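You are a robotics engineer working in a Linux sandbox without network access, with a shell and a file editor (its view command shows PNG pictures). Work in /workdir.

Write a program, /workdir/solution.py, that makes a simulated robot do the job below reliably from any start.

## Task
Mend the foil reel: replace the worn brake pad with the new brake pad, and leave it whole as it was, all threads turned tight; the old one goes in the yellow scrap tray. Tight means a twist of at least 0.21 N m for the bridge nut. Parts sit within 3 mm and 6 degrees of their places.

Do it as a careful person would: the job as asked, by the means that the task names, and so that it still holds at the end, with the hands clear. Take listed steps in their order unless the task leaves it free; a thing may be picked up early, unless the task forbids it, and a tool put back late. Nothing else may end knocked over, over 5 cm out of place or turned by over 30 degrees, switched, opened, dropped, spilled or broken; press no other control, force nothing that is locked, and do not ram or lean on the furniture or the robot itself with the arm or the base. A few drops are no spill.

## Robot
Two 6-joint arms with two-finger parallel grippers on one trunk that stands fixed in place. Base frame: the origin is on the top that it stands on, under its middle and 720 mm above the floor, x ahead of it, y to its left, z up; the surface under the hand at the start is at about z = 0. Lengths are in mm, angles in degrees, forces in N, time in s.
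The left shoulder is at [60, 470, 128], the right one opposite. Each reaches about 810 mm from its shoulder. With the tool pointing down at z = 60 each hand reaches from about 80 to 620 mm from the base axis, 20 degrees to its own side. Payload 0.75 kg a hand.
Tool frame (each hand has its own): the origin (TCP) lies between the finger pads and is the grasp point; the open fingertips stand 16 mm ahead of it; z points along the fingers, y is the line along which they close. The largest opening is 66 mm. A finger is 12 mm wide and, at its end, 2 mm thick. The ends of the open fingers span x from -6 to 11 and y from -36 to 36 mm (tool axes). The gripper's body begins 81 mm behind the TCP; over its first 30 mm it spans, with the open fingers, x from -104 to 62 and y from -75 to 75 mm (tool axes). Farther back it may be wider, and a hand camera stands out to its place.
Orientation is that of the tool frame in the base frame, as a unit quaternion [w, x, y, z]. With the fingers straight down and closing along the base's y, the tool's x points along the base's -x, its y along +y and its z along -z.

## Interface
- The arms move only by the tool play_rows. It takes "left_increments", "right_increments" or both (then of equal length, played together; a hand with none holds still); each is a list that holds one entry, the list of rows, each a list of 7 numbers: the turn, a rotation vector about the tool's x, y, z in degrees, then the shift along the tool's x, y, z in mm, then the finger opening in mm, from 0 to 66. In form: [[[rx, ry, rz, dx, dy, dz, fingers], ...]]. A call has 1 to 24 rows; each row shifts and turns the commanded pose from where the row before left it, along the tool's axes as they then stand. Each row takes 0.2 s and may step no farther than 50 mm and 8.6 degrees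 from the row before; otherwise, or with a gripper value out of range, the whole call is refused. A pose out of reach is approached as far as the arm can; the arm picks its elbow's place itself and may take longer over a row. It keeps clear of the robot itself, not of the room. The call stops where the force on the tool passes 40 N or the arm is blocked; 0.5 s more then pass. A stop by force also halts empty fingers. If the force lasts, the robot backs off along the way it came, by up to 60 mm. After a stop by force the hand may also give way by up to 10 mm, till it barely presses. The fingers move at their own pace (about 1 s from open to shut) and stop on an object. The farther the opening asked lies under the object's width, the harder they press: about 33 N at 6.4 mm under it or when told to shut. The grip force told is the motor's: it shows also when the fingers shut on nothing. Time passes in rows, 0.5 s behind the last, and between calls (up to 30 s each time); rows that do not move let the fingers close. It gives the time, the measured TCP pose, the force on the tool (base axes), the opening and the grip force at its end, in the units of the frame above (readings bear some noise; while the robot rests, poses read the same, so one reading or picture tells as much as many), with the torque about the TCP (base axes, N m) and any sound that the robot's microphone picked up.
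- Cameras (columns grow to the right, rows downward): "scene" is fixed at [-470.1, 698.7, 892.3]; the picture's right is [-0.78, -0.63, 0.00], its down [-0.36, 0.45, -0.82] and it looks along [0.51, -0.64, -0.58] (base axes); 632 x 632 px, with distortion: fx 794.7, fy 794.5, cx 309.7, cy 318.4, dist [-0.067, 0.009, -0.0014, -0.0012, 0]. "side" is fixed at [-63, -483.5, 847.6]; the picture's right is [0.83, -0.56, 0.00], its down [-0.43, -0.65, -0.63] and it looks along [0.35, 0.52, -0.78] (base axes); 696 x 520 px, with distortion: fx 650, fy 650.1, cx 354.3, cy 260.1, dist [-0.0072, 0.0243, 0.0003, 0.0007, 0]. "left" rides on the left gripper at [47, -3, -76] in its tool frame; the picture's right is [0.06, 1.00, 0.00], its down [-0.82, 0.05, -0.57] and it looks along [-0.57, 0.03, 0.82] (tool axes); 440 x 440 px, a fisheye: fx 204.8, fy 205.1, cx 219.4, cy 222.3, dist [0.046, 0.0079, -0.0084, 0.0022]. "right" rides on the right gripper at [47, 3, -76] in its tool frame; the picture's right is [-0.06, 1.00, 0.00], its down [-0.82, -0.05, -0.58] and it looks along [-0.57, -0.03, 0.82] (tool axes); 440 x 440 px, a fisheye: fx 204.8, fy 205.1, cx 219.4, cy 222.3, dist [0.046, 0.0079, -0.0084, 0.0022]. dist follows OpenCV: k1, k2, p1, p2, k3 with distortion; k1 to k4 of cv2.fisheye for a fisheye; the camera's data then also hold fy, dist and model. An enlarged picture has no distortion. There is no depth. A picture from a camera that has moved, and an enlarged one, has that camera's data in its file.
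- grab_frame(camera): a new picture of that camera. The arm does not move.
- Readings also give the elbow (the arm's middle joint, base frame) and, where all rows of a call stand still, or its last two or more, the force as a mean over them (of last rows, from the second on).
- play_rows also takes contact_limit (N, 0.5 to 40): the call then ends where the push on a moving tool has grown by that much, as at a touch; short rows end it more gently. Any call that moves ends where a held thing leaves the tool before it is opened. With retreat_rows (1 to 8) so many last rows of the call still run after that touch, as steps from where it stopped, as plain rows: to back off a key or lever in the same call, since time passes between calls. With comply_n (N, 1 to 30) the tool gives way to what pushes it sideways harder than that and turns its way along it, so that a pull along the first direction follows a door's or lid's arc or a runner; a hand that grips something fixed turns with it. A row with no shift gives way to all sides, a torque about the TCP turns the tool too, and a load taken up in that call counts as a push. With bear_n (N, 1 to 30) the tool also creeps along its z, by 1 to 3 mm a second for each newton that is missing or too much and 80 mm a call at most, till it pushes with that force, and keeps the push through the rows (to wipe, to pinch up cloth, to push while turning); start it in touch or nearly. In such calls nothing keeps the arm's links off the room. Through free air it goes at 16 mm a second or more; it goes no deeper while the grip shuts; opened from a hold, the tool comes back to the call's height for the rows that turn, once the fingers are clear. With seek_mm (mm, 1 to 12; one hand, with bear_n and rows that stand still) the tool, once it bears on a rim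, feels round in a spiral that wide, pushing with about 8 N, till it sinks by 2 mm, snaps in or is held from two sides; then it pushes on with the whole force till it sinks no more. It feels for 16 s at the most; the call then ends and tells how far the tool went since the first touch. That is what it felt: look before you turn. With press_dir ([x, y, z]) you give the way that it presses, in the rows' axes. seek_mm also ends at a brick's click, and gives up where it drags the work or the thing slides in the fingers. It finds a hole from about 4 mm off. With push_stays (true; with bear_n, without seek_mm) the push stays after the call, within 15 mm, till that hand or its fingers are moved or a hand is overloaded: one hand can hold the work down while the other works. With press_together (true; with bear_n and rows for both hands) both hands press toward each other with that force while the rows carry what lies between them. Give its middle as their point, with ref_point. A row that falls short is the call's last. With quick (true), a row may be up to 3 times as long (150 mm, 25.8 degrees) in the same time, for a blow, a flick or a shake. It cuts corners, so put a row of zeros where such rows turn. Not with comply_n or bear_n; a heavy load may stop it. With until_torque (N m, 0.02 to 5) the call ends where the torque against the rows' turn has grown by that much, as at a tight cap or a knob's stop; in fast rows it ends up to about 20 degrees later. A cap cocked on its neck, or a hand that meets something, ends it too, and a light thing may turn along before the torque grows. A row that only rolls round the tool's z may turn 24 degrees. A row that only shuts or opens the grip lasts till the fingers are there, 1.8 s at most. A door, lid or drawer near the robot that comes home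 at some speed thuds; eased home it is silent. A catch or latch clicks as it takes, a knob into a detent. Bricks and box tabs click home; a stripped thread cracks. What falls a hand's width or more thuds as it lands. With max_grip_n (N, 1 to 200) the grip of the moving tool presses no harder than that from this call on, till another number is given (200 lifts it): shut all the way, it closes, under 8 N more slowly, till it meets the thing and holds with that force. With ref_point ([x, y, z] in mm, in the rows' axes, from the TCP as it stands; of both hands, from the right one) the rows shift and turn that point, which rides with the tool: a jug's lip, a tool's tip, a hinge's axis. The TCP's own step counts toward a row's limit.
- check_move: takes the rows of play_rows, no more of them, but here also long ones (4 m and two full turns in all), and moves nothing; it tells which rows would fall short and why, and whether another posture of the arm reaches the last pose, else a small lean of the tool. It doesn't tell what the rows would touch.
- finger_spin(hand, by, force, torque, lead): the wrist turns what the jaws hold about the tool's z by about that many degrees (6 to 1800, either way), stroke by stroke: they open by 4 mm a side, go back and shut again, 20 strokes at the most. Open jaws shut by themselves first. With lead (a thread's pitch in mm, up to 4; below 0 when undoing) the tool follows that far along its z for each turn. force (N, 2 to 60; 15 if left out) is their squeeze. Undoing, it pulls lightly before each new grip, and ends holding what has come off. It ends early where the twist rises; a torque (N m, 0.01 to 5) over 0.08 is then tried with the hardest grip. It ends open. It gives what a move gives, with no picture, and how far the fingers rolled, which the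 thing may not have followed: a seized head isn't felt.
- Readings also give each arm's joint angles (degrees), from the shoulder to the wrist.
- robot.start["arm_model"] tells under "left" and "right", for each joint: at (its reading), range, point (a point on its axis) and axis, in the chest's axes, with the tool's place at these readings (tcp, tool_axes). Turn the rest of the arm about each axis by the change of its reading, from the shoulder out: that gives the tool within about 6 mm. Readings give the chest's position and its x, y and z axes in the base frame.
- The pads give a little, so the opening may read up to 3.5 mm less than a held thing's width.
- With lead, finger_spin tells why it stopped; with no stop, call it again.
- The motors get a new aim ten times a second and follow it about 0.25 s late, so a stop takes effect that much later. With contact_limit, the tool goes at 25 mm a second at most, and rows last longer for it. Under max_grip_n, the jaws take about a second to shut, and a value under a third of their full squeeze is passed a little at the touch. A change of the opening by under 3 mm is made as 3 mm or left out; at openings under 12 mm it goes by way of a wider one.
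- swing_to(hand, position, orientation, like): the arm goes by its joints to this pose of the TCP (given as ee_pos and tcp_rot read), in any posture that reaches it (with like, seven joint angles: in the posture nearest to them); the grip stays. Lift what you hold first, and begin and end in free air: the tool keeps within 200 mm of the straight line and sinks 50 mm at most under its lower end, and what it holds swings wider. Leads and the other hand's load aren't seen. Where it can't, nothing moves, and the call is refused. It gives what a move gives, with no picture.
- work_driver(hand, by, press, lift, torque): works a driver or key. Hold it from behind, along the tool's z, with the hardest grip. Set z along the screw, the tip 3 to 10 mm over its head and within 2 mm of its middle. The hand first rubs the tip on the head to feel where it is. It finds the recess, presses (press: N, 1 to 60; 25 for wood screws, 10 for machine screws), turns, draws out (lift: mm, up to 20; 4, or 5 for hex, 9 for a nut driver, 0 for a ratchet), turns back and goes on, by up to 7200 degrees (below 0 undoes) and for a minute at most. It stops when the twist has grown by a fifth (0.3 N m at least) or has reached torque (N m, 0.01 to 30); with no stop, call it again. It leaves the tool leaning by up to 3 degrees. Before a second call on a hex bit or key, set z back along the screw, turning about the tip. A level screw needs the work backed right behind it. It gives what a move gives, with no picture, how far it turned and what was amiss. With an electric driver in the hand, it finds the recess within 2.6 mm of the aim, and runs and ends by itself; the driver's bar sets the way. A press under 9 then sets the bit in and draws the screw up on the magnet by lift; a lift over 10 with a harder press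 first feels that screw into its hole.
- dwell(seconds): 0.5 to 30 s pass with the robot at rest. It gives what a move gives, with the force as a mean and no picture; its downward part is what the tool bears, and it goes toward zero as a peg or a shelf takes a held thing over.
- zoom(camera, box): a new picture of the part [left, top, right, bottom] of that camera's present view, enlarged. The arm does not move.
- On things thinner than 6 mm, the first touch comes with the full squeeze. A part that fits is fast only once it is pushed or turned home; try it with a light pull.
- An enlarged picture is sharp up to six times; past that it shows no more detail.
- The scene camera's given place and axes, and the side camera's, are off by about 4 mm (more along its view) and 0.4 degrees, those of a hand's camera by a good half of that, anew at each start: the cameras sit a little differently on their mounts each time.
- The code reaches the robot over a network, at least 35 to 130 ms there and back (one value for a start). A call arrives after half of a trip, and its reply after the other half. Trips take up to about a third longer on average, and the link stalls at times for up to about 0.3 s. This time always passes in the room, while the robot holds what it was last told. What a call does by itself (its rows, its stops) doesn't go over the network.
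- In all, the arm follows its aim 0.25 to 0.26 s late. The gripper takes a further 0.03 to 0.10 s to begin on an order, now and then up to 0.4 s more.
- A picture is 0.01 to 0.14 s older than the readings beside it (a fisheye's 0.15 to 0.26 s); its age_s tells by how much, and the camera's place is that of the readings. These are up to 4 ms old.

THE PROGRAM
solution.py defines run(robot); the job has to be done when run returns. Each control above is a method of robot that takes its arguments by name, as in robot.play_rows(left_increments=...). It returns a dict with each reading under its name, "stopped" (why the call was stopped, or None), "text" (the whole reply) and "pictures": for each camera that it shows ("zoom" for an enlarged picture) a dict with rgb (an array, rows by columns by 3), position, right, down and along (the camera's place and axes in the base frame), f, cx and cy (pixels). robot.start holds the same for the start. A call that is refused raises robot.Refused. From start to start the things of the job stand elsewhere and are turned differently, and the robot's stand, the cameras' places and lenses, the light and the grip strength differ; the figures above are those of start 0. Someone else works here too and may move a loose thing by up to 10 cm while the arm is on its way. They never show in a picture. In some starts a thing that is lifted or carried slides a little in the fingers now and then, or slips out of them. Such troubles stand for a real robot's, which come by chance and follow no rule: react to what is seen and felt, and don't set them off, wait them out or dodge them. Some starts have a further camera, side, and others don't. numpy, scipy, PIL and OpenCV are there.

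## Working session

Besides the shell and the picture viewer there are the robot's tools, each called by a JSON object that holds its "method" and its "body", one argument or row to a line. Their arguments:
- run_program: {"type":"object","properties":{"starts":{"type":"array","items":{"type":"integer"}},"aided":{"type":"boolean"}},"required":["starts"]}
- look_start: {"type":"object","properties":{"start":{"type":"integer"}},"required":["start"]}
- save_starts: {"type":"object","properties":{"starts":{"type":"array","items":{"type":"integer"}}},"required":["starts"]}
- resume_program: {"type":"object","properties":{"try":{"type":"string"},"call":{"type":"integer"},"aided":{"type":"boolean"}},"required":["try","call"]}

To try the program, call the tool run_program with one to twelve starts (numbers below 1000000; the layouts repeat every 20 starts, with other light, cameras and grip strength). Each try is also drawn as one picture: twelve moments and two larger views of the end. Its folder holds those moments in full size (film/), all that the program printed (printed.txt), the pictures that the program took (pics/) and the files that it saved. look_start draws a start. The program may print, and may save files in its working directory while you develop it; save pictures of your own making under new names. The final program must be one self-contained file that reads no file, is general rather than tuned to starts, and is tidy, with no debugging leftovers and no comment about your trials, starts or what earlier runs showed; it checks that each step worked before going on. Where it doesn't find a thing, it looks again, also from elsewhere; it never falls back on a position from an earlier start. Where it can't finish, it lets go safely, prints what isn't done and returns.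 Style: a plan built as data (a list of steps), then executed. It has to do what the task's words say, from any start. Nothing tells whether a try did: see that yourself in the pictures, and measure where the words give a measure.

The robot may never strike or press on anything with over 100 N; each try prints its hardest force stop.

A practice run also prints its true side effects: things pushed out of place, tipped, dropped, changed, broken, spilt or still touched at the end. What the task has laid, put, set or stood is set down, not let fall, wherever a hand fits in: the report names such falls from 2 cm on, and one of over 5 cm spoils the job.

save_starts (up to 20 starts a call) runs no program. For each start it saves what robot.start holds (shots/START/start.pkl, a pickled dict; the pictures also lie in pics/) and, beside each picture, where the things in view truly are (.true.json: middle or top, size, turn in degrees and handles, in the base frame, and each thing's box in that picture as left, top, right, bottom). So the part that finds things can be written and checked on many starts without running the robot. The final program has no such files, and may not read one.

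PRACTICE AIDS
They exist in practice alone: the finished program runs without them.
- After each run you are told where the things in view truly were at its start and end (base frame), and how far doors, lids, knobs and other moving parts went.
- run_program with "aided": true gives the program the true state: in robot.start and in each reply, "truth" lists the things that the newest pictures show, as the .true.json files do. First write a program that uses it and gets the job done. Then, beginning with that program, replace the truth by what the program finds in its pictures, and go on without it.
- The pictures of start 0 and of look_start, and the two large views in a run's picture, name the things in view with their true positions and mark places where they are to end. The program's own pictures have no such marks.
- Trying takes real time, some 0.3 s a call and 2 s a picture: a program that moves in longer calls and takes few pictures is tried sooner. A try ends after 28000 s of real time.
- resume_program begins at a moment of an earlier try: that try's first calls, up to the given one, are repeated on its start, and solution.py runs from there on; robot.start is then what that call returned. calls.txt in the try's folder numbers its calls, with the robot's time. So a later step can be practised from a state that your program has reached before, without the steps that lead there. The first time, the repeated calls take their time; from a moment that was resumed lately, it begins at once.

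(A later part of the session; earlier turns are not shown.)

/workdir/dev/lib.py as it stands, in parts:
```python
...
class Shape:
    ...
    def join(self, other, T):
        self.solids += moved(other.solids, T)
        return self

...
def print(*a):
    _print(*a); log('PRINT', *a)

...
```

View /workdir/pics/t1.png

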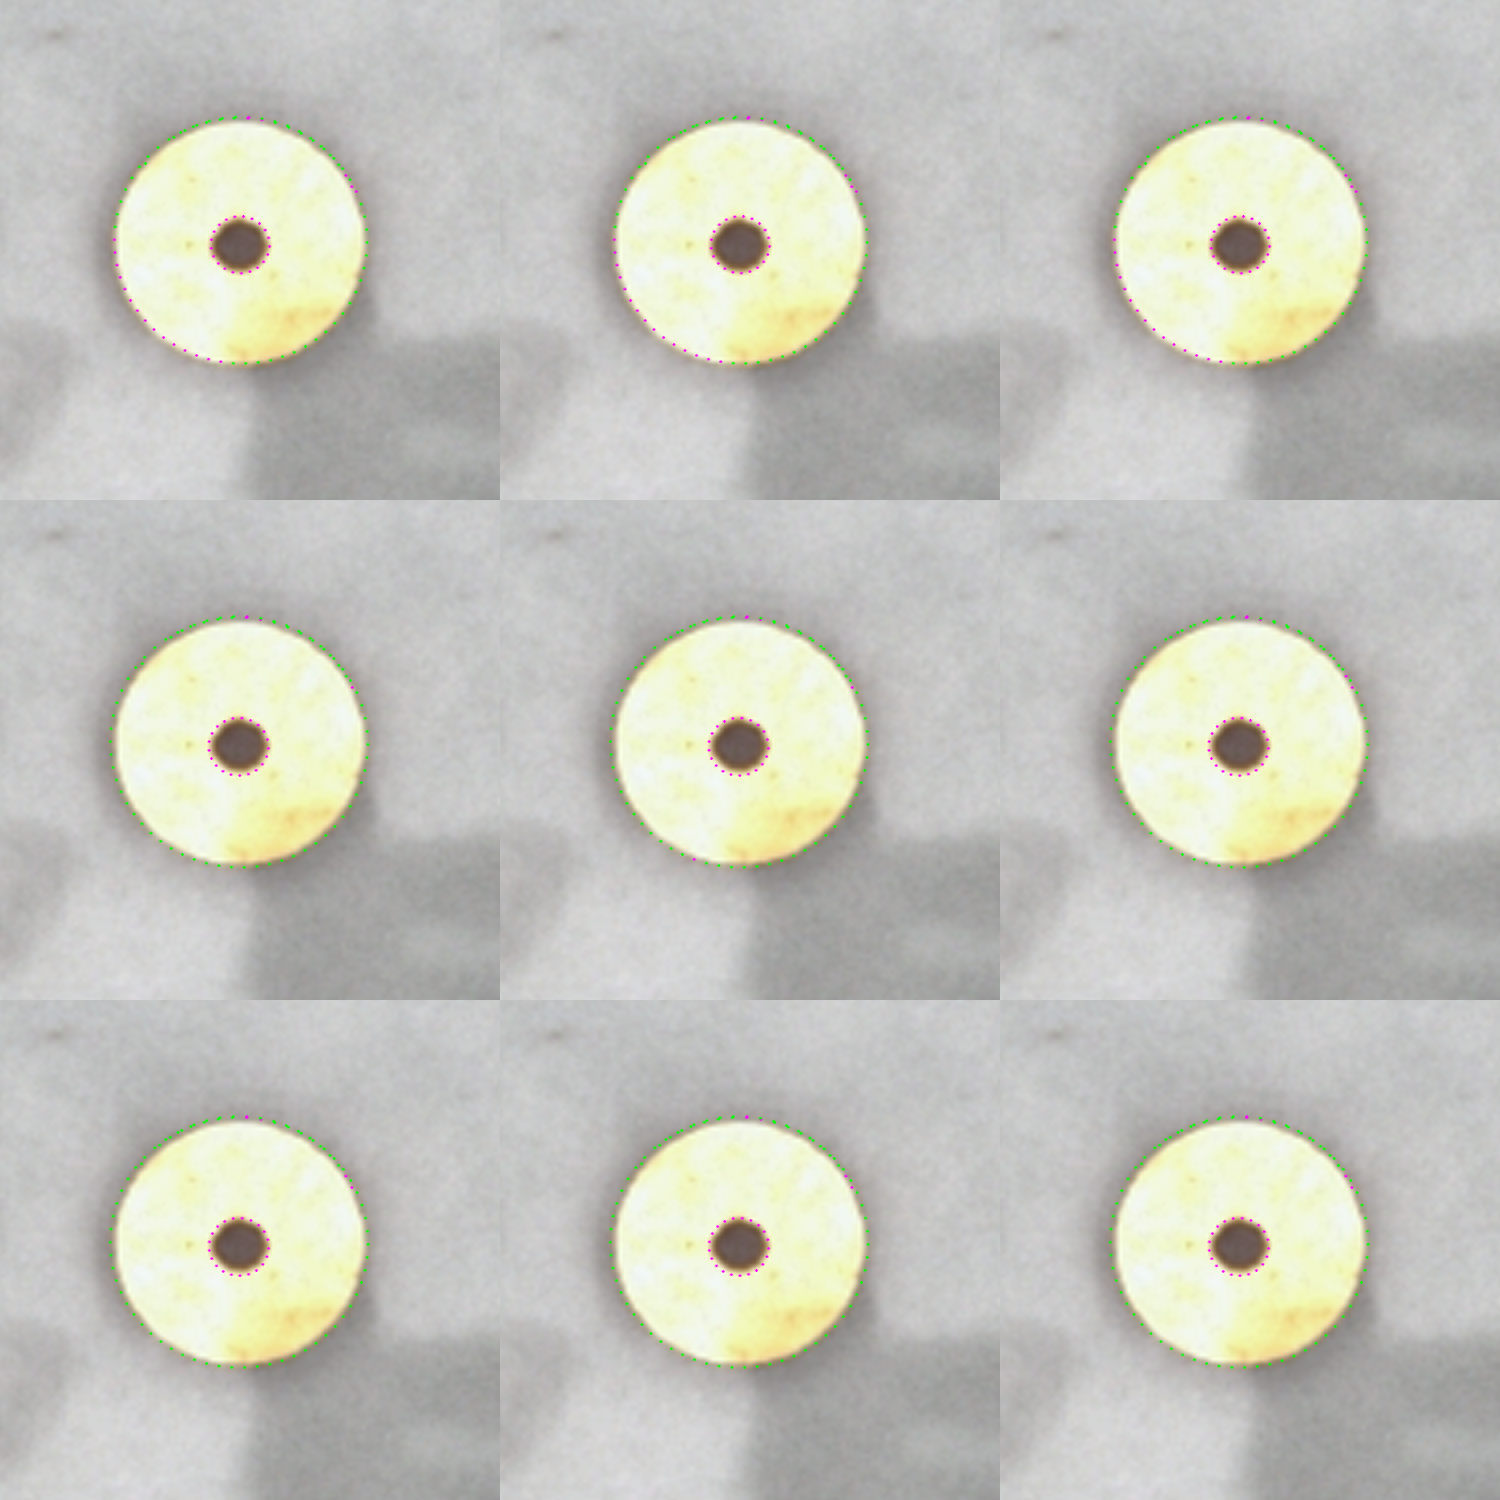

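```bash
cd /workdir; cat > dev/st.py <<'E'
import glob,re,collections,sys,numpy as np
D=collections.defaultdict(list)
names='left nut|right nut|bridge bar|spring|flange|foil roll|hub|worn pad|new pad|scrap tray|left|right|reel|leaflet'
for f in sorted(sum([glob.glob(f'/workdir/runs/{p}_*/log.txt') for p in sys.argv[1:]],[])):
    r=f.split('/')[-2][1:].replace('start','')
    for l in open(f):
        m=re.match(rf'#(\d+) (learn|sight|load|tip) ({names}) .*sup ([\d.]+) n (\d+)',l)
        if m: D[m[2],m[3].replace('left ','').replace('right ','')].append((float(m[4]),r+'#'+m[1]))
        m=re.match(rf'#(\d+) search ({names}) (\d) \w+ ([\d.]+) \[(\S+) (\S+) .*T(.*)',l)
        if m:
            ts=[t[0] for t in eval(m[7]) if t[0]]
            good=any(np.hypot(t[0]-float(m[5]),t[1]-float(m[6]))<15 for t in ts)
            D['search'+('1' if m[3]=='1' else 'N')+('+' if good else '-'),m[2].replace('left ','').replace('right ','')].append((float(m[4])*(1 if good else -1),r+'#'+m[1]))
for k in sorted(D):
    v=sorted(D[k]); print(k,len(v),'med %.2f'%np.median([a for a,_ in v]),' '.join(f'{a:.2f}({b})' for a,b in v[:6]))
E
python dev/st.py 023 024 027
```

```text
('learn', 'left') 633 med 0.73 0.00(27_142#791) 0.00(27_142#799) 0.52(23_102#622) 0.53(27_142#727) 0.55(23_102#611) 0.55(27_142#742)
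('learn', 'right') 479 med 0.74 0.51(27_155#356) 0.52(23_119#408) 0.53(23_115#397) 0.53(27_159#369) 0.55(24_121#310) 0.55(27_155#742)
('load', 'bridge bar') 143 med 0.79 0.49(27_142#784) 0.55(23_102#608) 0.64(27_142#802) 0.65(23_100#159) 0.66(24_129#449) 0.67(23_100#459)
('load', 'flange') 105 med 0.78 0.67(24_129#398) 0.69(23_102#548) 0.70(23_102#550) 0.70(23_115#540) 0.71(23_112#207) 0.71(24_121#242)
('load', 'foil roll') 107 med 0.75 0.55(23_112#372) 0.57(23_112#374) 0.57(23_112#376) 0.57(23_114#416) 0.58(23_114#420) 0.58(27_150#379)
('load', 'hub') 105 med 0.72 0.57(23_115#384) 0.57(23_115#465) 0.60(23_102#485) 0.60(27_159#356) 0.61(23_102#483) 0.61(27_142#468)
('load', 'new pad') 68 med 0.71 0.48(27_150#316) 0.49(27_150#314) 0.52(23_114#351) 0.53(23_114#353) 0.59(24_121#347) 0.62(24_125#296)
('load', 'nut') 204 med 0.70 0.57(24_129#125) 0.58(23_114#134) 0.58(23_119#624) 0.59(23_119#626) 0.59(27_159#604) 0.59(27_159#606)
('load', 'spring') 105 med 0.67 0.58(23_102#325) 0.58(27_157#211) 0.59(23_111#304) 0.59(24_129#176) 0.59(24_129#422) 0.59(24_129#426)
('load', 'worn pad') 44 med 0.78 0.61(23_102#414) 0.70(24_123#276) 0.72(24_124#277) 0.73(24_121#320) 0.73(27_142#408) 0.73(27_155#372)
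('search1+', 'bridge bar') 1 med 0.83 0.83(27_142#711)
('search1+', 'new pad') 20 med 0.39 0.29(27_156#345) 0.30(27_156#588) 0.31(27_156#507) 0.32(27_156#185) 0.32(27_156#426) 0.34(27_156#553)
('search1+', 'nut') 2 med 0.55 0.35(27_159#590) 0.76(27_159#590)
('search1+', 'scrap tray') 15 med 0.85 0.84(27_150#24) 0.84(27_156#504) 0.85(27_153#24) 0.85(27_156#103) 0.85(27_156#182) 0.85(27_156#24)
('search1+', 'spring') 2 med 0.57 0.33(27_157#461) 0.82(27_157#461)
('searchN+', 'bridge bar') 1 med 0.80 0.80(27_142#709)
('searchN+', 'leaflet') 15 med 0.75 0.74(27_156#259) 0.74(27_156#421) 0.74(27_156#502) 0.74(27_156#583) 0.75(27_153#22) 0.75(27_156#101)
('searchN+', 'new pad') 20 med 0.57 0.55(27_150#24) 0.55(27_156#306) 0.55(27_156#468) 0.55(27_156#549) 0.56(27_156#261) 0.56(27_156#423)
('searchN+', 'nut') 1 med 0.71 0.71(27_159#588)
('searchN+', 'reel') 15 med 0.70 0.67(27_150#6) 0.69(27_153#6) 0.69(27_156#164) 0.70(27_156#243) 0.70(27_156#324) 0.70(27_156#405)
('searchN+', 'scrap tray') 15 med 0.81 0.75(27_157#22) 0.79(27_156#259) 0.79(27_156#421) 0.80(27_156#101) 0.80(27_156#340) 0.80(27_156#502)
('searchN+', 'spring') 1 med 0.39 0.39(27_157#459)
('searchN-', 'new pad') 75 med -0.11 -0.25(27_156#612) -0.23(27_156#120) -0.23(27_156#430) -0.23(27_156#435) -0.23(27_156#511) -0.23(27_156#521)
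('searchN-', 'nut') 2 med -0.27 -0.27(27_159#584) -0.26(27_159#584)
('sight', 'bridge bar') 94 med 0.83 0.14(23_114#504) 0.71(27_142#775) 0.76(24_123#452) 0.77(24_123#454) 0.78(23_119#610) 0.78(24_123#169)
('sight', 'flange') 73 med 0.79 0.09(23_108#366) 0.69(23_102#536) 0.70(23_102#561) 0.71(23_102#354) 0.71(24_129#384) 0.72(23_102#538)
('sight', 'foil roll') 71 med 0.81 0.48(27_150#369) 0.59(27_150#371) 0.70(24_129#231) 0.70(24_129#353) 0.71(23_115#493) 0.72(23_115#491)
('sight', 'hub') 73 med 0.80 0.08(23_100#324) 0.66(24_125#257) 0.67(23_112#362) 0.68(24_125#317) 0.69(24_125#315) 0.72(27_155#414)
('sight', 'new pad') 60 med 0.77 0.01(23_102#429) 0.59(24_121#335) 0.60(23_114#286) 0.65(23_112#292) 0.66(23_114#288) 0.66(24_125#287)
('sight', 'nut') 222 med 0.71 0.17(24_123#584) 0.26(23_115#932) 0.39(27_159#579) 0.47(23_119#769) 0.48(23_112#640) 0.48(23_114#142)
('sight', 'scrap tray') 23 med 0.84 0.75(23_119#418) 0.75(27_155#371) 0.75(27_159#376) 0.76(23_111#463) 0.76(23_115#410) 0.76(23_115#412)
('sight', 'spring') 73 med 0.76 0.01(27_157#454) 0.66(23_111#629) 0.69(23_102#564) 0.69(27_155#520) 0.70(23_114#498) 0.70(24_129#182)
('sight', 'worn pad') 24 med 0.80 0.74(23_112#288) 0.75(23_111#445) 0.75(24_129#280) 0.76(23_111#451) 0.77(27_153#290) 0.78(23_100#280)
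('tip', 'bridge bar') 12 med 0.82 0.78(24_123#485) 0.81(24_127#457) 0.82(24_121#537) 0.82(24_124#476) 0.82(27_155#583) 0.82(27_159#575)
('tip', 'flange') 13 med 0.78 0.73(27_157#448) 0.74(27_150#428) 0.75(27_153#431) 0.78(24_123#415) 0.78(24_129#409) 0.78(27_142#544)
('tip', 'foil roll') 14 med 0.84 0.46(27_150#400) 0.81(23_111#355) 0.81(24_129#378) 0.83(24_121#444) 0.84(24_127#375) 0.84(27_142#510)
('tip', 'hub') 14 med 0.81 0.71(27_150#366) 0.77(27_153#358) 0.78(24_121#400) 0.79(24_125#344) 0.79(24_129#349) 0.81(27_142#482)
('tip', 'new pad') 14 med 0.85 0.60(27_150#332) 0.71(27_155#409) 0.76(27_159#418) 0.79(24_125#311) 0.82(24_121#367) 0.83(23_114#339)
('tip', 'nut') 105 med 0.72 0.56(27_159#31) 0.58(24_129#654) 0.60(24_123#621) 0.60(24_123#677) 0.61(27_153#604) 0.61(27_155#30)
('tip', 'spring') 13 med 0.72 0.67(24_125#436) 0.67(24_129#434) 0.68(24_121#506) 0.68(24_124#447) 0.70(27_150#462) 0.71(27_158#455)
```

```bash
cd /workdir; grep -n '=====' runs/027_start142/log.txt | tail -3; awk '/===== 14/{p=1} p' runs/027_start142/log.txt | cut -c1-250 | head -120
```

```text
256:#510 ===== 12 ('bring', 'flange', 'reel') t 922.50 956.20 cpu 76.15
277:#544 ===== 13 ('bring', 'spring', 'reel') t 922.50 1005.00 cpu 79.06
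295:#578 ===== 14 ('bring', 'bridge bar', 'reel') t 1046.60 1011.90 cpu 81.40
#578 ===== 14 ('bring', 'bridge bar', 'reel') t 1046.60 1011.90 cpu 81.40
#578 take bridge bar left 32.72 0 -34.45 36.89 [32.4 24.1 91.6 -7.2 97.9 -0.7]
#579 way 2 1 [4, 3] [26.8, 17.2]
#582 sight bridge bar [2.1 -1.3 0.1 -0.1 -0.2 0.2] [362.6 318.6 0.4 0.1 -0.1 -119.5] T[([353.0, 320.0, 5.0], 151.0, 0)] sup 0.84 n 163
#584 sight bridge bar [-0.1 0.1 -0.2 -0.2 -0.1 -0.0] [362.5 318.6 0.3 0.0 -0.3 -119.5] T[([353.0, 320.0, 5.0], 151.0, 0)] sup 0.82 n 163
#591 at [-1.2 1.5 0.1 0.3 0.2 -0.1]
#592 clamp bridge bar 30.30 31.00
#594 load bridge bar [0.2 0.6 0.3 0.3 0.2 -3.9] [362.0 315.7 67.1 -0.0 0.2 -123.7] T[([353.0, 317.0, 71.0], 147.0, 3)] sup 0.74 n 155
#594 put bridge bar table left 1.41 0 [120.0 200.0 0.0 0.0 0.0 -90.0] -0.86 [59.4 6.0 119.3 27.4 79.1 48.0]
#594 way 1 2 [3, 3] [15.0, 33.5]
#596 load bridge bar [-0.1 0.1 -0.2 -0.0 0.2 0.1] [119.6 200.3 65.7 1.4 0.3 -89.9] T[([110.0, 204.0, 70.0], -180.0, 4)] sup 0.80 n 155
#600 sink 0.00 3 [0.3 1.4 0.9 -0.0 0.5 -0.2] [0.8, 0.8, 11.1]
#604 sight bridge bar [0.8 1.3 0.5 0.0 -0.2 -0.3] [120.8 201.3 0.5 0.2 -0.2 -90.3] T[([111.0, 204.0, 5.0], 180.0, 0)] sup 0.83 n 163
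#604 take bridge bar left 32.70 0 -4.99 36.55 [60.4 6.8 117.7 25.3 80.6 46.3]
#606 sight bridge bar [0.2 -0.3 -0.2 -0.0 -0.0 0.0] [121.0 201.1 0.3 0.2 -0.2 -90.3] T[([111.0, 204.0, 5.0], 180.0, 0)] sup 0.83 n 163
#608 sight bridge bar [-0.5 -0.1 -0.0 -0.0 -0.0 -0.1] [120.5 200.9 0.2 0.2 -0.3 -90.4] T[([111.0, 204.0, 5.0], 180.0, 0)] sup 0.83 n 163
#613 at [-0.9 0.4 -0.4 -0.2 -0.1 -0.2]
#614 clamp bridge bar 30.30 31.50
#616 load bridge bar [0.1 -0.1 -0.3 -0.1 0.1 -2.4] [120.1 201.7 68.9 0.2 0.3 -92.6] T[([110.0, 205.0, 73.0], 178.0, 2)] sup 0.80 n 155
#616 put bridge bar table left 0.81 0 [120.0 200.0 0.0 0.0 0.0 -90.0] -2.34 [59.9 6.2 118.5 26.5 79.7 47.6]
#618 load bridge bar [-0.0 0.0 0.0 0.0 0.1 -0.1] [119.9 199.7 68.9 0.3 0.5 -90.4] T[([111.0, 203.0, 74.0], 180.0, 2)] sup 0.81 n 155
#622 sink 0.00 3 [-0.5 -0.8 0.3 -0.4 0.1 -0.0] [1.1, 2.3, 11.7]
#626 sight bridge bar [-0.2 -0.7 0.7 0.1 -0.3 -0.2] [119.8 199.3 0.7 0.3 -0.1 -90.2] T[([110.0, 202.0, 5.0], 180.0, 0)] sup 0.82 n 163
#626 take bridge bar left 32.52 0 -4.85 36.54 [60.8 7.1 117.4 25.5 80.6 46.8]
#628 sight bridge bar [0.2 -0.5 -0.5 -0.1 0.1 0.0] [120.0 198.8 0.2 0.2 -0.1 -90.2] T[([110.0, 202.0, 5.0], 180.0, 0)] sup 0.83 n 163
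#630 sight bridge bar [-0.4 0.2 -0.2 -0.2 -0.1 -0.1] [119.5 199.0 0.0 0.2 -0.3 -90.2] T[([110.0, 202.0, 5.0], 180.0, 0)] sup 0.82 n 163
#635 at [-0.6 1.0 -0.2 0.0 0.3 -0.0]
#636 clamp bridge bar 30.30 31.40
#638 load bridge bar [0.1 -0.0 0.3 0.3 0.1 -2.7] [115.8 200.7 68.2 1.1 0.5 -92.7] T[([106.0, 204.0, 73.0], 177.0, 2)] sup 0.79 n 155
#638 put bridge bar table left 1.40 0 [120.0 200.0 0.0 0.0 0.0 -90.0] -2.02 [59.6 6.4 118.7 26.9 79.7 47.5]
#640 load bridge bar [0.0 -0.0 0.1 0.1 0.1 -0.1] [118.7 199.6 67.8 0.6 0.3 -90.1] T[([110.0, 203.0, 73.0], -180.0, 2)] sup 0.81 n 155
#643 sink 0.00 3 [-1.5 0.3 0.4 -0.3 0.5 -0.1] [2.2, 1.9, 12.4]
#647 sight bridge bar [-0.6 0.6 0.7 -0.1 -0.1 -0.2] [119.4 200.6 0.7 0.1 -0.2 -90.2] T[([110.0, 203.0, 5.0], 180.0, 0)] sup 0.83 n 163
#647 take bridge bar left 32.45 0 -4.94 36.60 [60.6 6.8 117.8 25.6 80.5 46.4]
#649 sight bridge bar [-0.4 -0.5 -0.6 0.1 -0.1 -0.0] [119.0 200.0 0.1 0.2 -0.2 -90.3] T[([110.0, 203.0, 5.0], 180.0, 0)] sup 0.83 n 163
#651 sight bridge bar [-0.2 -0.0 -0.1 -0.3 0.0 -0.1] [118.8 200.0 0.1 0.0 -0.4 -90.3] T[([110.0, 203.0, 5.0], 180.0, 0)] sup 0.82 n 163
#655 at [0.1 0.7 -0.2 -0.3 -0.0 0.2]
#656 clamp bridge bar 30.30 31.20
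#658 load bridge bar [0.1 0.7 -0.5 0.3 0.1 -2.4] [114.3 203.9 67.5 0.2 0.4 -93.4] T[([105.0, 207.0, 72.0], 177.0, 2)] sup 0.79 n 155
#658 put bridge bar table left 0.66 0 [120.0 200.0 0.0 0.0 0.0 -90.0] -2.34 [59.8 6.3 118.6 26.8 79.9 47.5]
#660 load bridge bar [-0.0 -0.0 0.1 0.0 0.1 -0.1] [118.6 201.4 69.6 0.2 0.7 -90.3] T[([109.0, 204.0, 74.0], 180.0, 2)] sup 0.80 n 155
#664 sink 0.00 3 [0.4 1.5 0.0 -0.5 0.3 0.0] [1.9, 1.5, 14.1]
#668 sight bridge bar [1.1 1.7 0.5 0.0 -0.1 -0.2] [121.1 201.7 0.5 0.1 -0.1 -90.2] T[([111.0, 204.0, 5.0], -180.0, 0)] sup 0.83 n 163
#668 take bridge bar left 32.63 0 -4.88 36.63 [60.3 6.8 117.7 25.4 80.7 46.3]
#670 sight bridge bar [-0.1 -0.3 -0.3 0.0 -0.0 0.0] [120.9 201.3 0.3 0.2 -0.1 -90.2] T[([111.0, 204.0, 5.0], -180.0, 0)] sup 0.83 n 163
#672 sight bridge bar [-0.3 -0.1 -0.1 -0.1 -0.1 -0.0] [120.6 201.2 0.2 0.1 -0.2 -90.2] T[([111.0, 204.0, 5.0], -180.0, 0)] sup 0.83 n 163
#677 at [-0.4 1.2 -0.4 0.2 0.4 -0.2]
#678 clamp bridge bar 30.30 31.30
#680 load bridge bar [0.1 -1.1 0.0 -0.1 0.1 -2.4] [120.9 201.0 68.3 0.2 -0.3 -92.5] T[([111.0, 204.0, 73.0], 178.0, 1)] sup 0.80 n 154
#680 put bridge bar table left 1.14 0 [120.0 200.0 0.0 0.0 0.0 -90.0] -2.35 [59.7 6.3 118.5 26.5 79.7 47.5]
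#682 load bridge bar [-0.0 0.0 0.1 0.0 0.1 -0.0] [122.1 197.9 69.9 0.4 -0.4 -89.9] T[([113.0, 201.0, 74.0], -180.0, 1)] sup 0.81 n 155
#686 sink 0.00 3 [-0.3 -0.7 0.3 -0.7 0.3 -0.5] [2.2, 4.2, 14.3]
#690 sight bridge bar [0.7 -0.9 0.5 0.1 -0.2 -0.7] [120.7 199.1 0.5 0.2 -0.1 -90.7] T[([111.0, 202.0, 5.0], 179.0, 0)] sup 0.82 n 163
#690 take bridge bar left 32.68 0 -5.41 36.56 [60.8 7.3 117.1 25.3 80.9 46.3]
#692 sight bridge bar [-0.2 0.0 -0.3 -0.1 -0.1 -0.1] [120.5 199.1 0.2 0.2 -0.2 -90.8] T[([111.0, 202.0, 5.0], 179.0, 0)] sup 0.83 n 163
#694 sight bridge bar [-0.4 -0.3 -0.1 -0.1 0.0 0.0] [120.1 198.8 0.1 0.1 -0.3 -90.8] T[([111.0, 202.0, 5.0], 179.0, 0)] sup 0.83 n 163
#700 at [-0.5 1.1 -0.3 0.0 0.2 -0.1]
#701 clamp bridge bar 30.30 31.40
#702 PRINT bring bridge bar reel: the left arm was stopped in row 7 (left hand): the held thing left the tool
#709 search bridge bar 4 False 0.80 [119.7 198.2 0.0 0.0 0.0 84.1] T[([110.0, 202.0, 5.0], 174.0, 0)]
#711 search bridge bar 1 False 0.83 [119.8 198.5 0.0 0.0 0.0 84.1] T[([110.0, 202.0, 5.0], 174.0, 0)]
#711 take bridge bar left 33.15 0 -10.66 36.76 [62.2 8.7 115.2 23.6 82.7 43.6]
#713 sight bridge bar [-0.7 -0.3 -0.1 0.1 -0.1 -0.0] [119.1 198.2 -0.1 0.1 0.0 -96.0] T[([110.0, 202.0, 5.0], 174.0, 0)] sup 0.82 n 163
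#715 sight bridge bar [-0.4 0.1 0.5 -0.1 -0.2 -0.0] [118.7 198.3 0.4 0.2 -0.2 -96.0] T[([110.0, 202.0, 5.0], 174.0, 0)] sup 0.83 n 163
#721 at [0.7 -1.0 -0.3 -0.6 -0.3 -0.1]
#722 clamp bridge bar 29.90 30.50
#724 load bridge bar [0.1 -1.3 -0.5 -0.6 -0.0 -1.5] [117.7 198.0 68.3 -0.1 -0.1 -97.4] T[([108.0, 201.0, 73.0], 173.0, 1)] sup 0.80 n 155
#724 put bridge bar reel left 5.03 0 [139.7 -3.2 112.0 0.0 0.0 -0.0] 86.86 [75.5 2.0 106.5 24.0 38.1 148.5]
#724 way 1 1 [8, 4] [23.1, 11.0]
#727 learn left [-0.0 -0.1 0.4 0.0 0.0 -0.0] sup 0.53 n 107
#727 load bridge bar [-0.0 -0.1 0.1 0.0 0.0 -0.2] [138.4 -0.5 141.6 1.2 0.3 0.1] T[([129.0, 3.0, 146.0], -90.0, 1)] sup 0.76 n 155
#729 learn left [-0.1 -0.2 0.2 0.0 -0.0 0.0] sup 0.56 n 130
#729 load bridge bar [0.0 -0.0 -0.1 0.0 -0.1 -0.0] [140.6 -4.8 139.4 0.3 0.2 -0.1] T[([131.0, -1.0, 145.0], -90.0, 1)] sup 0.77 n 155
#737 mouth (0, 0) [0.1 0.5 3.8 0.2 0.6 -0.0] T[([130.0, 0.0, 144.0], -90.0, 2)]
#738 enter 6.50 0 [2.6 -2.5 0.3 -0.4 -0.4 0.1] [-0.2, -0.5, 5.3] T[([133.0, -2.0, 141.0], -90.0, 1)]
#739 enter 6.50 3 [2.9 -3.1 0.5 -0.8 -0.5 0.3] [3.5, -8.5, 0.6] T[([133.0, -3.0, 141.0], -91.0, 1)]
#740 enter 10 4.50 [4.5 -3.7 0.7 -1.5 -0.7 0.5] [3.9, -7.7, 2.4] T[([134.0, -4.0, 141.0], -91.0, 1)]
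#742 learn left [0.3 0.2 0.2 0.1 -0.0 0.0] sup 0.55 n 130
#742 load bridge bar [-0.1 0.1 -0.2 0.9 0.0 -1.7] [140.5 -3.9 140.4 0.9 0.0 -1.7] T[([131.0, -1.0, 146.0], -92.0, 2)] sup 0.77 n 156
#751 mouth (0, 0) [-0.3 0.2 3.1 0.2 -0.2 0.3] T[([130.0, 0.0, 144.0], -90.0, 2)]
#752 enter 6.50 0 [-0.9 -4.3 0.5 -0.8 0.1 0.1] [-0.7, -0.6, 5.2] T[([129.0, -4.0, 141.0], -90.0, 2)]
#753 PRINT bring bridge bar reel: the left arm fell short
#755 PRINT bring bridge bar reel: the left arm fell short
#757 PRINT bring bridge bar reel: the left arm fell short
#759 put bridge bar table left 0.60 0 [120.0 200.0 0.0 0.0 0.0 -90.0] -1.32 [59.3 6.2 118.6 27.0 79.8 48.1]
#759 way 2 1 [4, 7] [-0.8, 33.0]
#762 load bridge bar [-0.0 0.1 0.0 0.4 0.2 -0.4] [119.6 198.4 67.7 0.2 0.5 -90.6] T[([110.0, 201.0, 73.0], 180.0, 3)] sup 0.78 n 156
#766 sink 0.00 3 [-1.4 1.1 0.5 -0.1 0.4 -0.3] [4.1, -1.6, 12.6]
#770 sight bridge bar [-1.1 1.1 0.2 0.0 -0.2 -0.5] [118.9 201.1 0.2 0.2 -0.1 -90.5] T[([109.0, 204.0, 5.0], 180.0, 0)] sup 0.83 n 163
#770 take bridge bar left 36.62 0 173.83 45.37 [57.6 10.9 116.3 30.1 85.7 -138.9]
#773 sight bridge bar [-0.8 -0.1 -0.4 0.0 0.1 0.2] [118.2 201.0 -0.3 0.1 -0.0 -90.3] T[([109.0, 204.0, 5.0], 180.0, 0)] sup 0.80 n 121
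#775 sight bridge bar [0.1 0.3 -0.3 -0.3 0.2 -0.0] [118.3 201.2 -0.6 -0.3 -0.2 -90.4] T[([109.0, 204.0, 5.0], 180.0, 0)] sup 0.71 n 139
#781 at [-1.9 1.8 2.1 0.0 0.7 -0.0]
#782 clamp bridge bar 30.30 28.30
#784 load bridge bar [0.5 0.9 -0.3 -1.3 -0.3 -2.7] [122.6 189.8 61.5 -1.3 -0.8 -91.5] T[([114.0, 193.0, 66.0], 178.0, 1)] sup 0.49 n 134
#784 put bridge bar reel left 4.42 0 [139.7 -3.2 112.0 0.0 0.0 -0.0] -92.86 [75.2 -0.3 112.9 34.5 27.6 -41.6]
#784 way 1 2 [8, 4] [23.6, 11.0]
#787 learn left [0.1 -0.7 0.5 -0.1 -0.0 -0.0] sup 0.59 n 13
#787 PRINT bring bridge bar reel: the left hand does not see the reel
#789 put bridge bar reel left 24.42 0 [139.7 -3.2 112.0 0.0 0.0 -0.0] -92.86 [75.2 -0.3 112.9 34.5 27.6 -41.6]
#791 learn left [0.0 0.0 0.0 0.0 0.0 0.0] sup 0.00 n 0
#791 PRINT bring bridge bar reel: the left hand does not see the reel
#793 put bridge bar reel left 44.42 0 [139.7 -3.2 112.0 0.0 0.0 -0.0] -92.86 [75.2 -0.3 112.9 34.5 27.6 -41.6]
#795 learn left [0.1 -0.6 0.4 -0.1 -0.0 -0.0] sup 0.65 n 11
#795 PRINT bring bridge bar reel: the left hand does not see the reel
#797 put bridge bar reel left 64.42 0 [139.7 -3.2 112.0 0.0 0.0 -0.0] -92.86 [75.2 -0.3 112.9 34.5 27.6 -41.6]
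#799 learn left [0.0 0.0 0.0 0.0 0.0 0.0] sup 0.00 n 0
#799 PRINT bring bridge bar reel: the left hand does not see the reel
#799 PRINT Not done: bring bridge bar reel; bring left nut reel; tighten left nut; bring right nut reel; tighten right nut; rest
#799 put bridge bar table left 3.67 0 [120.0 200.0 0.0 0.0 0.0 -90.0] 177.17 [57.2 9.5 117.7 30.8 84.0 -136.6]
#799 way 2 1 [4, 7] [10.9, 33.1]
#802 load bridge bar [-0.4 -0.1 -0.4 0.9 0.2 -0.8] [120.5 196.4 69.8 0.2 -1.7 -90.3] T[([112.0, 199.0, 75.0], 180.0, 2)] sup 0.64 n 134
#806 sink 0.00 3 [-0.7 -0.1 0.3 -0.2 0.4 -0.1] [3.7, -0.6, 12.6]
#810 sight bridge bar [0.6 -0.4 -0.2 -0.0 -0.0 -0.4] [120.6 199.6 -0.2 -0.0 -0.0 -90.4] T[([111.0, 203.0, 5.0], 180.0, 0)] sup 0.81 n 117
```

```bash
cd /workdir; head -24 runs/027_start142/log.txt | cut -c1-200; grep -E 'take|put|sweep' runs/027_start142/log.txt | head -24| cut -c1-200; echo; head -12 runs/027_start159/log.txt | cut -c1-200; grep -E 'take|put|sweep' runs/027_start159/log.txt | cut -c1-200; awk '/===== 14/{p=1} /===== 15/{p=0} p' runs/027_start159/log.txt | cut -c1-220
```

```text
#0 ===== 0 ('survey',) t 0.00 0.00 cpu 0.13
#2 mount left 0.86 [1.9 0.4 -0.5 -0.0 -0.0 0.1]
#4 mount right 0.84 [-2.4 -0.5 0.8 -0.0 0.0 -0.1]
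#6 search reel 2 False 0.75 [139.7 -3.2 0.0 0.0 0.0 -0.0] T[([130.0, 0.0, 117.0], -90.0, 0)]
#8 learn left [-13.5 -15.1 6.2 -2.8 -1.2 -1.5] sup 0.66 n 612
#10 learn left [-0.4 -0.5 0.8 -0.0 0.1 -0.1] sup 0.68 n 335
#12 learn left [0.1 0.1 -0.5 -0.0 -0.1 -0.0] sup 0.64 n 510
#15 learn right [-18.4 11.9 3.8 1.6 -0.4 2.6] sup 0.72 n 599
#17 learn right [-0.4 0.4 -0.0 0.0 0.1 0.1] sup 0.71 n 364
#19 learn right [0.7 0.6 -0.1 0.0 -0.0 -0.0] sup 0.73 n 515
#22 search leaflet 8 False 0.79 [408.3 -59.0 0.0 0.0 0.0 -0.2] T[([397.0, -55.0, 133.0], -90.0, 0)]
#22 search scrap tray 8 False 0.86 [130.3 -201.0 0.0 0.0 0.0 -72.1] T[(None, -162.0, None), ([122.0, -198.0, 14.0], -162.0, 0)]
#24 search scrap tray 1 False 0.86 [129.5 -201.8 0.0 0.0 0.0 -72.1] T[(None, -162.0, None), ([122.0, -198.0, 14.0], -162.0, 0)]
#24 search new pad 8 False 0.77 [178.9 212.3 0.0 0.0 0.0 -0.0] T[([170.0, 214.0, 5.0], 61.0, 0)]
#27 search new pad 1 False 0.76 [177.2 212.7 0.0 0.0 0.0 0.1] T[([170.0, 214.0, 5.0], 61.0, 0)]
#27 ===== 1 ('bring', 'left nut', 'table') t 85.30 82.60 cpu 43.14
#27 sweep left nut left 110 21.00 [74.9 19.7 76.2 11.3 98.5 33.7] [74.3 -4.1 108.3 14.2 56.5 136.9]
#28 way 1 1 [2, 1] [47.0, 15.7]
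#30 learn left [0.6 -1.3 0.4 -0.4 0.4 0.2] sup 0.67 n 200
#30 tip left nut [-0.6 0.2 1.8 1.6 0.6 0.0] T[([130.0, 80.0, 129.0], -90.0, 0), ([130.0, -80.0, 129.0], -90.0, 0)] sup 0.71 n 51
#39 clamp left nut 26.50 32.00
#40 turn 110 True 109.94 122.38 [-0.8 -0.4 -0.7 0.2 -0.0 -0.0] 26.50 -0.16 [3.7, -6.5, 0.1] T[([130.0, 80.0, 129.0], 21.0, 0), ([130.0, -80.0, 129.0], -90.0, 0)]
#44 clamp left nut 26.90 32.90
#45 turn 110 True 109.76 122.76 [-0.5 0.8 -0.2 0.6 -0.3 0.0] 26.90 -0.22 [3.5, -7.9, 0.4] T[([130.0, 80.0, 129.0], 131.0, 0), ([130.0, -80.0, 129.0], -90.0, 0)]
#27 sweep left nut left 110 21.00 [74.9 19.7 76.2 11.3 98.5 33.7] [74.3 -4.1 108.3 14.2 56.5 136.9]
#130 put left nut table left 6.23 -10 [300.0 240.0 0.0 0.0 0.0 -10.0] -10.00 [39.4 9.7 107.2 9.0 76.3 24.7]
#139 sweep right nut right 120 26.00 [74.4 -7.7 113.7 15.0 49.8 144.6] [73.4 23.0 72.5 14.0 104.9 32.0]
#258 put right nut table right 6.43 0 [240.0 -320.0 0.0 0.0 0.0 0.0] -0.00 [30.4 -1.7 124.2 13.3 78.7 22.9]
#268 take bridge bar left 42.77 0 85.24 36.76 [74.9 2.2 106.7 26.0 37.8 145.1]
#282 put bridge bar table left 9.78 0 [360.0 320.0 0.0 -0.0 -0.0 -120.0] -31.39 [31.4 21.8 93.2 -5.6 94.9 1.1]
#293 take spring left 18.28 10 9.96 21.00 [73.1 24.3 69.3 20.5 86.3 80.4]
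#309 put spring table left 9.02 20 [240.0 140.0 0.0 0.0 0.0 20.0] 30.01 [51.8 8.7 109.1 22.0 64.1 70.3]
#318 take flange right 19.33 0 -0.04 17.00 [74.5 26.4 64.6 16.5 92.0 72.1]
#334 put flange table right 10.67 0 [340.0 -380.0 0.0 0.0 0.0 0.0] -0.01 [15.9 4.0 113.7 4.8 77.2 11.8]
#344 take foil roll right 22.73 0 -0.04 17.00 [74.5 26.5 60.0 16.6 96.3 73.5]
#358 put foil roll table right 13.99 -50 [240.0 -140.0 0.0 0.0 0.0 -50.0] -50.00 [54.2 3.3 109.6 17.6 62.8 94.3]
#366 take hub left 22.13 0 -0.04 21.00 [73.4 27.4 59.3 20.0 96.2 73.9]
#382 put hub table left 14.28 -30 [400.0 420.0 0.0 0.0 0.0 -30.0] -29.99 [13.1 12.1 99.3 -6.8 86.3 -17.3]
#392 take worn pad right 14.73 0 -0.04 21.00 [72.9 27.5 64.7 20.1 92.6 70.6]
#408 put worn pad tray right 2.19 0 [129.5 -201.8 4.0 0.0 0.0 -72.1] -72.09 [66.9 -19.9 142.2 22.7 40.6 121.4]
#418 take new pad left 13.90 0 0.07 21.00 [55.1 -1.0 122.2 17.7 69.4 45.8]
#430 put new pad reel left 6.93 0 [139.7 -3.2 18.0 0.0 0.0 -0.0] -0.03 [73.5 27.4 64.5 19.6 91.2 72.2]
#449 take hub left 7.83 0 -30.00 21.07 [12.9 12.3 98.8 -6.8 86.5 -17.5]
#465 put hub reel left 0.68 0 [139.7 -3.2 27.0 0.0 0.0 -0.0] -0.04 [73.3 27.2 59.8 20.5 95.8 73.7]
#482 take foil roll right 8.72 0 -50.00 17.00 [53.7 3.6 109.3 18.6 62.8 93.3]
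#495 put foil roll reel right 3.46 0 [139.7 -3.2 32.0 0.0 0.0 -0.0] -0.03 [74.7 26.4 60.2 15.6 95.9 73.5]
#510 take flange right 8.71 0 -0.00 16.33 [16.0 3.2 114.8 4.5 76.5 11.8]
#525 put flange reel right 2.62 0 [139.7 -3.2 82.0 0.0 0.0 -0.0] -0.04 [74.3 26.7 64.3 17.0 92.4 72.1]

#0 ===== 0 ('survey',) t 0.00 0.00 cpu 0.16
#2 mount left 0.86 [2.7 -0.4 -0.5 0.1 0.2 -0.0]
#4 mount right 0.86 [1.0 -0.8 1.4 -0.0 0.1 0.1]
#6 search reel 2 False 0.77 [137.2 1.7 0.0 0.0 0.0 -0.1] T[([130.0, 0.0, 117.0], -90.0, 0)]
#8 learn left [10.3 -8.7 -4.5 -0.3 -2.9 2.1] sup 0.71 n 645
#10 learn left [-0.9 0.2 0.5 0.1 0.1 -0.1] sup 0.74 n 350
#12 learn left [-0.5 -0.6 0.1 -0.2 -0.0 -0.1] sup 0.70 n 496
#15 learn right [-1.9 3.0 2.2 0.9 1.3 -4.9] sup 0.73 n 640
#17 learn right [-0.5 -1.3 0.1 -0.1 0.0 0.1] sup 0.70 n 388
#19 learn right [0.1 0.1 -0.2 -0.1 0.1 0.0] sup 0.76 n 532
#22 search leaflet 8 False 0.83 [343.3 -83.8 0.0 0.0 0.0 7.5] T[([335.0, -86.0, 133.0], -83.0, 0)]
#22 search scrap tray 8 False 0.86 [56.3 -176.9 0.0 0.0 0.0 -11.3] T[(None, -101.0, None), ([49.0, -178.0, 14.0], -101.0, 0)]
#27 sweep left nut left 130 32.00 [74.7 29.9 64.6 10.9 113.6 -150.4] [73.7 -9.6 118.5 17.6 42.8 -35.1]
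#124 put left nut table left 6.50 20 [280.0 240.0 0.0 0.0 0.0 20.0] 20.00 [70.8 -2.5 128.1 -40.0 59.3 113.5]
#134 sweep right nut right 130 21.00 [74.6 -5.2 109.6 11.9 56.4 155.1] [74.5 21.3 74.0 10.6 103.4 29.9]
#236 put right nut table right 4.78 60 [180.0 -240.0 0.0 0.0 0.0 60.0] 60.00 [62.3 0.4 119.5 2.4 77.8 6.7]
#246 take bridge bar right 39.77 0 -87.22 45.14 [74.4 -1.4 115.5 36.0 26.4 141.9]
#259 put bridge bar table right 15.12 0 [380.0 -420.0 0.0 0.0 0.0 -60.0] -147.50 [-12.9 -15.5 148.9 72.6 34.2 83.4]
#270 take spring left 18.24 10 9.95 21.00 [73.4 25.3 68.8 18.2 87.7 84.9]
#287 put spring table left 8.16 0 [380.0 220.0 0.0 0.0 0.0 0.0] 10.00 [33.3 22.7 88.1 10.3 82.5 42.6]
#297 take flange left 17.57 20 19.95 21.00 [73.4 22.4 73.0 18.4 83.1 93.7]
#311 put flange table left 9.84 0 [300.0 360.0 0.0 0.0 0.0 0.0] 20.00 [16.8 -0.1 120.9 10.5 76.2 34.2]
#320 take foil roll left 22.63 10 9.95 21.00 [73.5 25.4 63.7 18.2 92.5 86.7]
#333 put foil roll table left 14.12 0 [220.0 300.0 0.0 0.0 0.0 0.0] 10.00 [36.5 -9.7 126.3 12.4 77.3 44.0]
#343 take hub right 24.18 -10 -10.05 17.00 [73.3 23.9 64.2 18.6 93.4 88.7]
#353 put hub table right 17.49 0 [280.0 -380.0 0.0 0.0 0.0 0.0] -10.00 [14.7 -7.9 123.0 9.2 80.4 27.1]
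#363 take worn pad right 14.55 -180 179.95 26.00 [70.4 28.8 63.7 26.1 95.9 -104.2]
#374 put worn pad tray right 0.10 0 [56.3 -177.7 4.0 0.0 0.0 -11.3] 168.65 [72.2 -5.7 128.5 31.4 63.2 -107.0]
#385 take new pad left 16.86 -180 -179.95 26.00 [55.1 5.4 115.9 18.9 74.5 -130.8]
#400 put new pad reel left 5.79 0 [137.2 1.7 18.0 0.0 0.0 -0.1] 179.95 [72.3 29.7 62.8 21.9 94.7 -104.6]
#418 take hub right 7.51 -80 -80.00 17.91 [36.0 -14.8 129.7 -14.9 73.9 126.4]
#430 put hub reel right 2.51 -100 [137.2 1.7 27.0 -0.0 -0.0 -100.1] 179.94 [74.2 26.4 60.0 17.5 97.7 -99.4]
#452 take foil roll left 8.47 10 10.00 21.22 [36.1 -9.5 126.2 12.7 77.8 43.5]
#467 put foil roll reel left 1.68 0 [137.2 1.7 32.0 0.0 0.0 -0.1] 9.95 [73.8 25.3 63.5 17.2 92.5 87.0]
#487 take flange left 7.67 20 20.00 20.55 [17.2 -0.9 121.3 10.1 75.5 34.8]
#500 put flange reel left 0.86 0 [137.2 1.7 82.0 0.0 0.0 -0.1] 19.95 [73.4 22.5 72.8 18.3 83.2 93.8]
#519 take spring left 10.11 10 10.00 21.13 [32.8 23.6 86.8 11.6 84.6 42.0]
#531 put spring reel left 4.90 0 [137.2 1.7 96.0 0.0 0.0 -0.1] 9.94 [73.9 25.4 68.5 17.3 87.7 85.4]
#543 take bridge bar right 28.81 0 -147.01 44.67 [-13.3 -15.4 148.6 71.0 34.5 83.7]
#559 put bridge bar reel right 3.78 0 [137.2 1.7 112.0 0.0 0.0 -0.1] -88.33 [74.9 -1.5 115.1 33.4 26.6 145.4]
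#575 take left nut left 6.49 -150 -130.00 14.12 [39.8 -1.7 121.1 13.4 60.6 -95.5]
#590 take left nut left 6.49 -150 -149.98 14.00 [40.3 1.2 117.5 11.6 65.8 -113.4]
#602 put left nut reel left 3.26 0 [137.3 81.7 129.5 0.0 0.0 -0.1] -150.05 [74.6 5.8 94.3 9.9 76.1 -75.6]
#616 sweep left nut left 110 21.00 [75.0 21.0 75.2 9.2 100.4 37.9] [74.6 -3.1 107.8 11.7 57.9 141.3]
#743 take right nut right 6.46 -10 50.00 8.35 [61.1 -7.3 126.0 3.4 69.4 15.0]
#758 put right nut reel right 3.99 0 [137.1 -78.3 129.5 0.0 0.0 -0.1] -10.05 [75.0 7.6 90.6 9.7 82.4 88.6]
#775 sweep right nut right 130 21.00 [74.4 -5.1 109.2 12.1 57.0 154.8] [74.6 21.3 73.9 10.5 103.7 30.0]
#543 ===== 14 ('bring', 'bridge bar', 'reel') t 1092.70 972.40 cpu 118.52
#543 take bridge bar right 28.81 0 -147.01 44.67 [-13.3 -15.4 148.6 71.0 34.5 83.7]
#544 way 2 1 [2, 1] [22.1, 77.2]
#548 sight bridge bar [3.1 2.0 0.8 0.2 -0.3 -0.2] [384.0 -419.3 0.8 -0.1 -0.0 -60.0] T[([378.0, -420.0, 5.0], -150.0, 0)] sup 0.81 n 163
#550 sight bridge bar [-0.3 0.1 -0.4 -0.4 -0.2 0.1] [383.8 -419.2 0.4 -0.4 -0.4 -60.0] T[([378.0, -420.0, 5.0], -150.0, 0)] sup 0.79 n 159
#556 at [-0.2 -0.4 0.0 -0.0 0.4 -0.3]
#557 clamp bridge bar 29.70 29.00
#559 load bridge bar [0.1 -0.3 -0.9 0.4 -0.1 1.1] [386.4 -418.2 70.8 1.0 -1.1 -58.5] T[([380.0, -418.0, 75.0], -149.0, 1)] sup 0.76 n 143
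#559 put bridge bar reel right 3.78 0 [137.2 1.7 112.0 0.0 0.0 -0.1] -88.33 [74.9 -1.5 115.1 33.4 26.6 145.4]
#559 way 1 2 [5, 8] [42.3, 11.0]
#562 learn right [0.3 0.5 0.4 0.1 -0.1 0.0] sup 0.78 n 119
#562 load bridge bar [0.1 -0.1 0.1 -0.0 -0.1 0.1] [131.5 -3.0 151.3 0.4 0.1 0.9] T[([124.0, -5.0, 157.0], -89.0, 1)] sup 0.80 n 143
#564 learn right [0.5 -0.3 0.2 -0.0 -0.1 0.0] sup 0.75 n 134
#564 load bridge bar [-0.0 -0.0 0.0 -0.0 -0.1 -0.0] [136.9 2.9 139.6 0.4 -1.0 0.8] T[([130.0, 1.0, 145.0], -89.0, 0)] sup 0.80 n 143
#568 mouth (0, 0) [-0.2 0.1 4.2 -0.1 0.0 0.3] T[([131.0, -1.0, 145.0], -90.0, 1)]
#569 enter 6.50 0 [1.0 2.3 -0.1 0.9 -0.3 0.0] [0.6, -1.2, 6.3] T[([132.0, 1.0, 141.0], -90.0, 1)]
#570 enter 6.50 3 [-0.8 0.3 -6.7 0.2 -0.1 -0.4] [-0.8, -4.6, -1.0] T[([130.0, -1.0, 134.0], -90.0, 2)]
#571 learn right [0.0 -0.1 0.1 -0.0 0.0 -0.0] sup 0.78 n 129
#571 load bridge bar [0.1 -0.3 0.2 -1.1 -0.1 0.7] [137.6 0.8 128.9 -1.0 -0.2 0.4] T[([130.0, -1.0, 134.0], -90.0, 1)] sup 0.80 n 139
#572 sink 112.00 3 [-1.0 0.4 -0.3 0.3 -0.4 -0.0] [0.6, 0.2, 5.9]
#575 learn right [-0.1 0.5 0.3 0.0 0.1 0.0] sup 0.74 n 316
#575 tip bridge bar [-0.1 -0.3 -0.7 -0.2 -0.5 0.2] T[([130.0, 0.0, 117.0], -90.0, 0)] sup 0.82 n 126
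```

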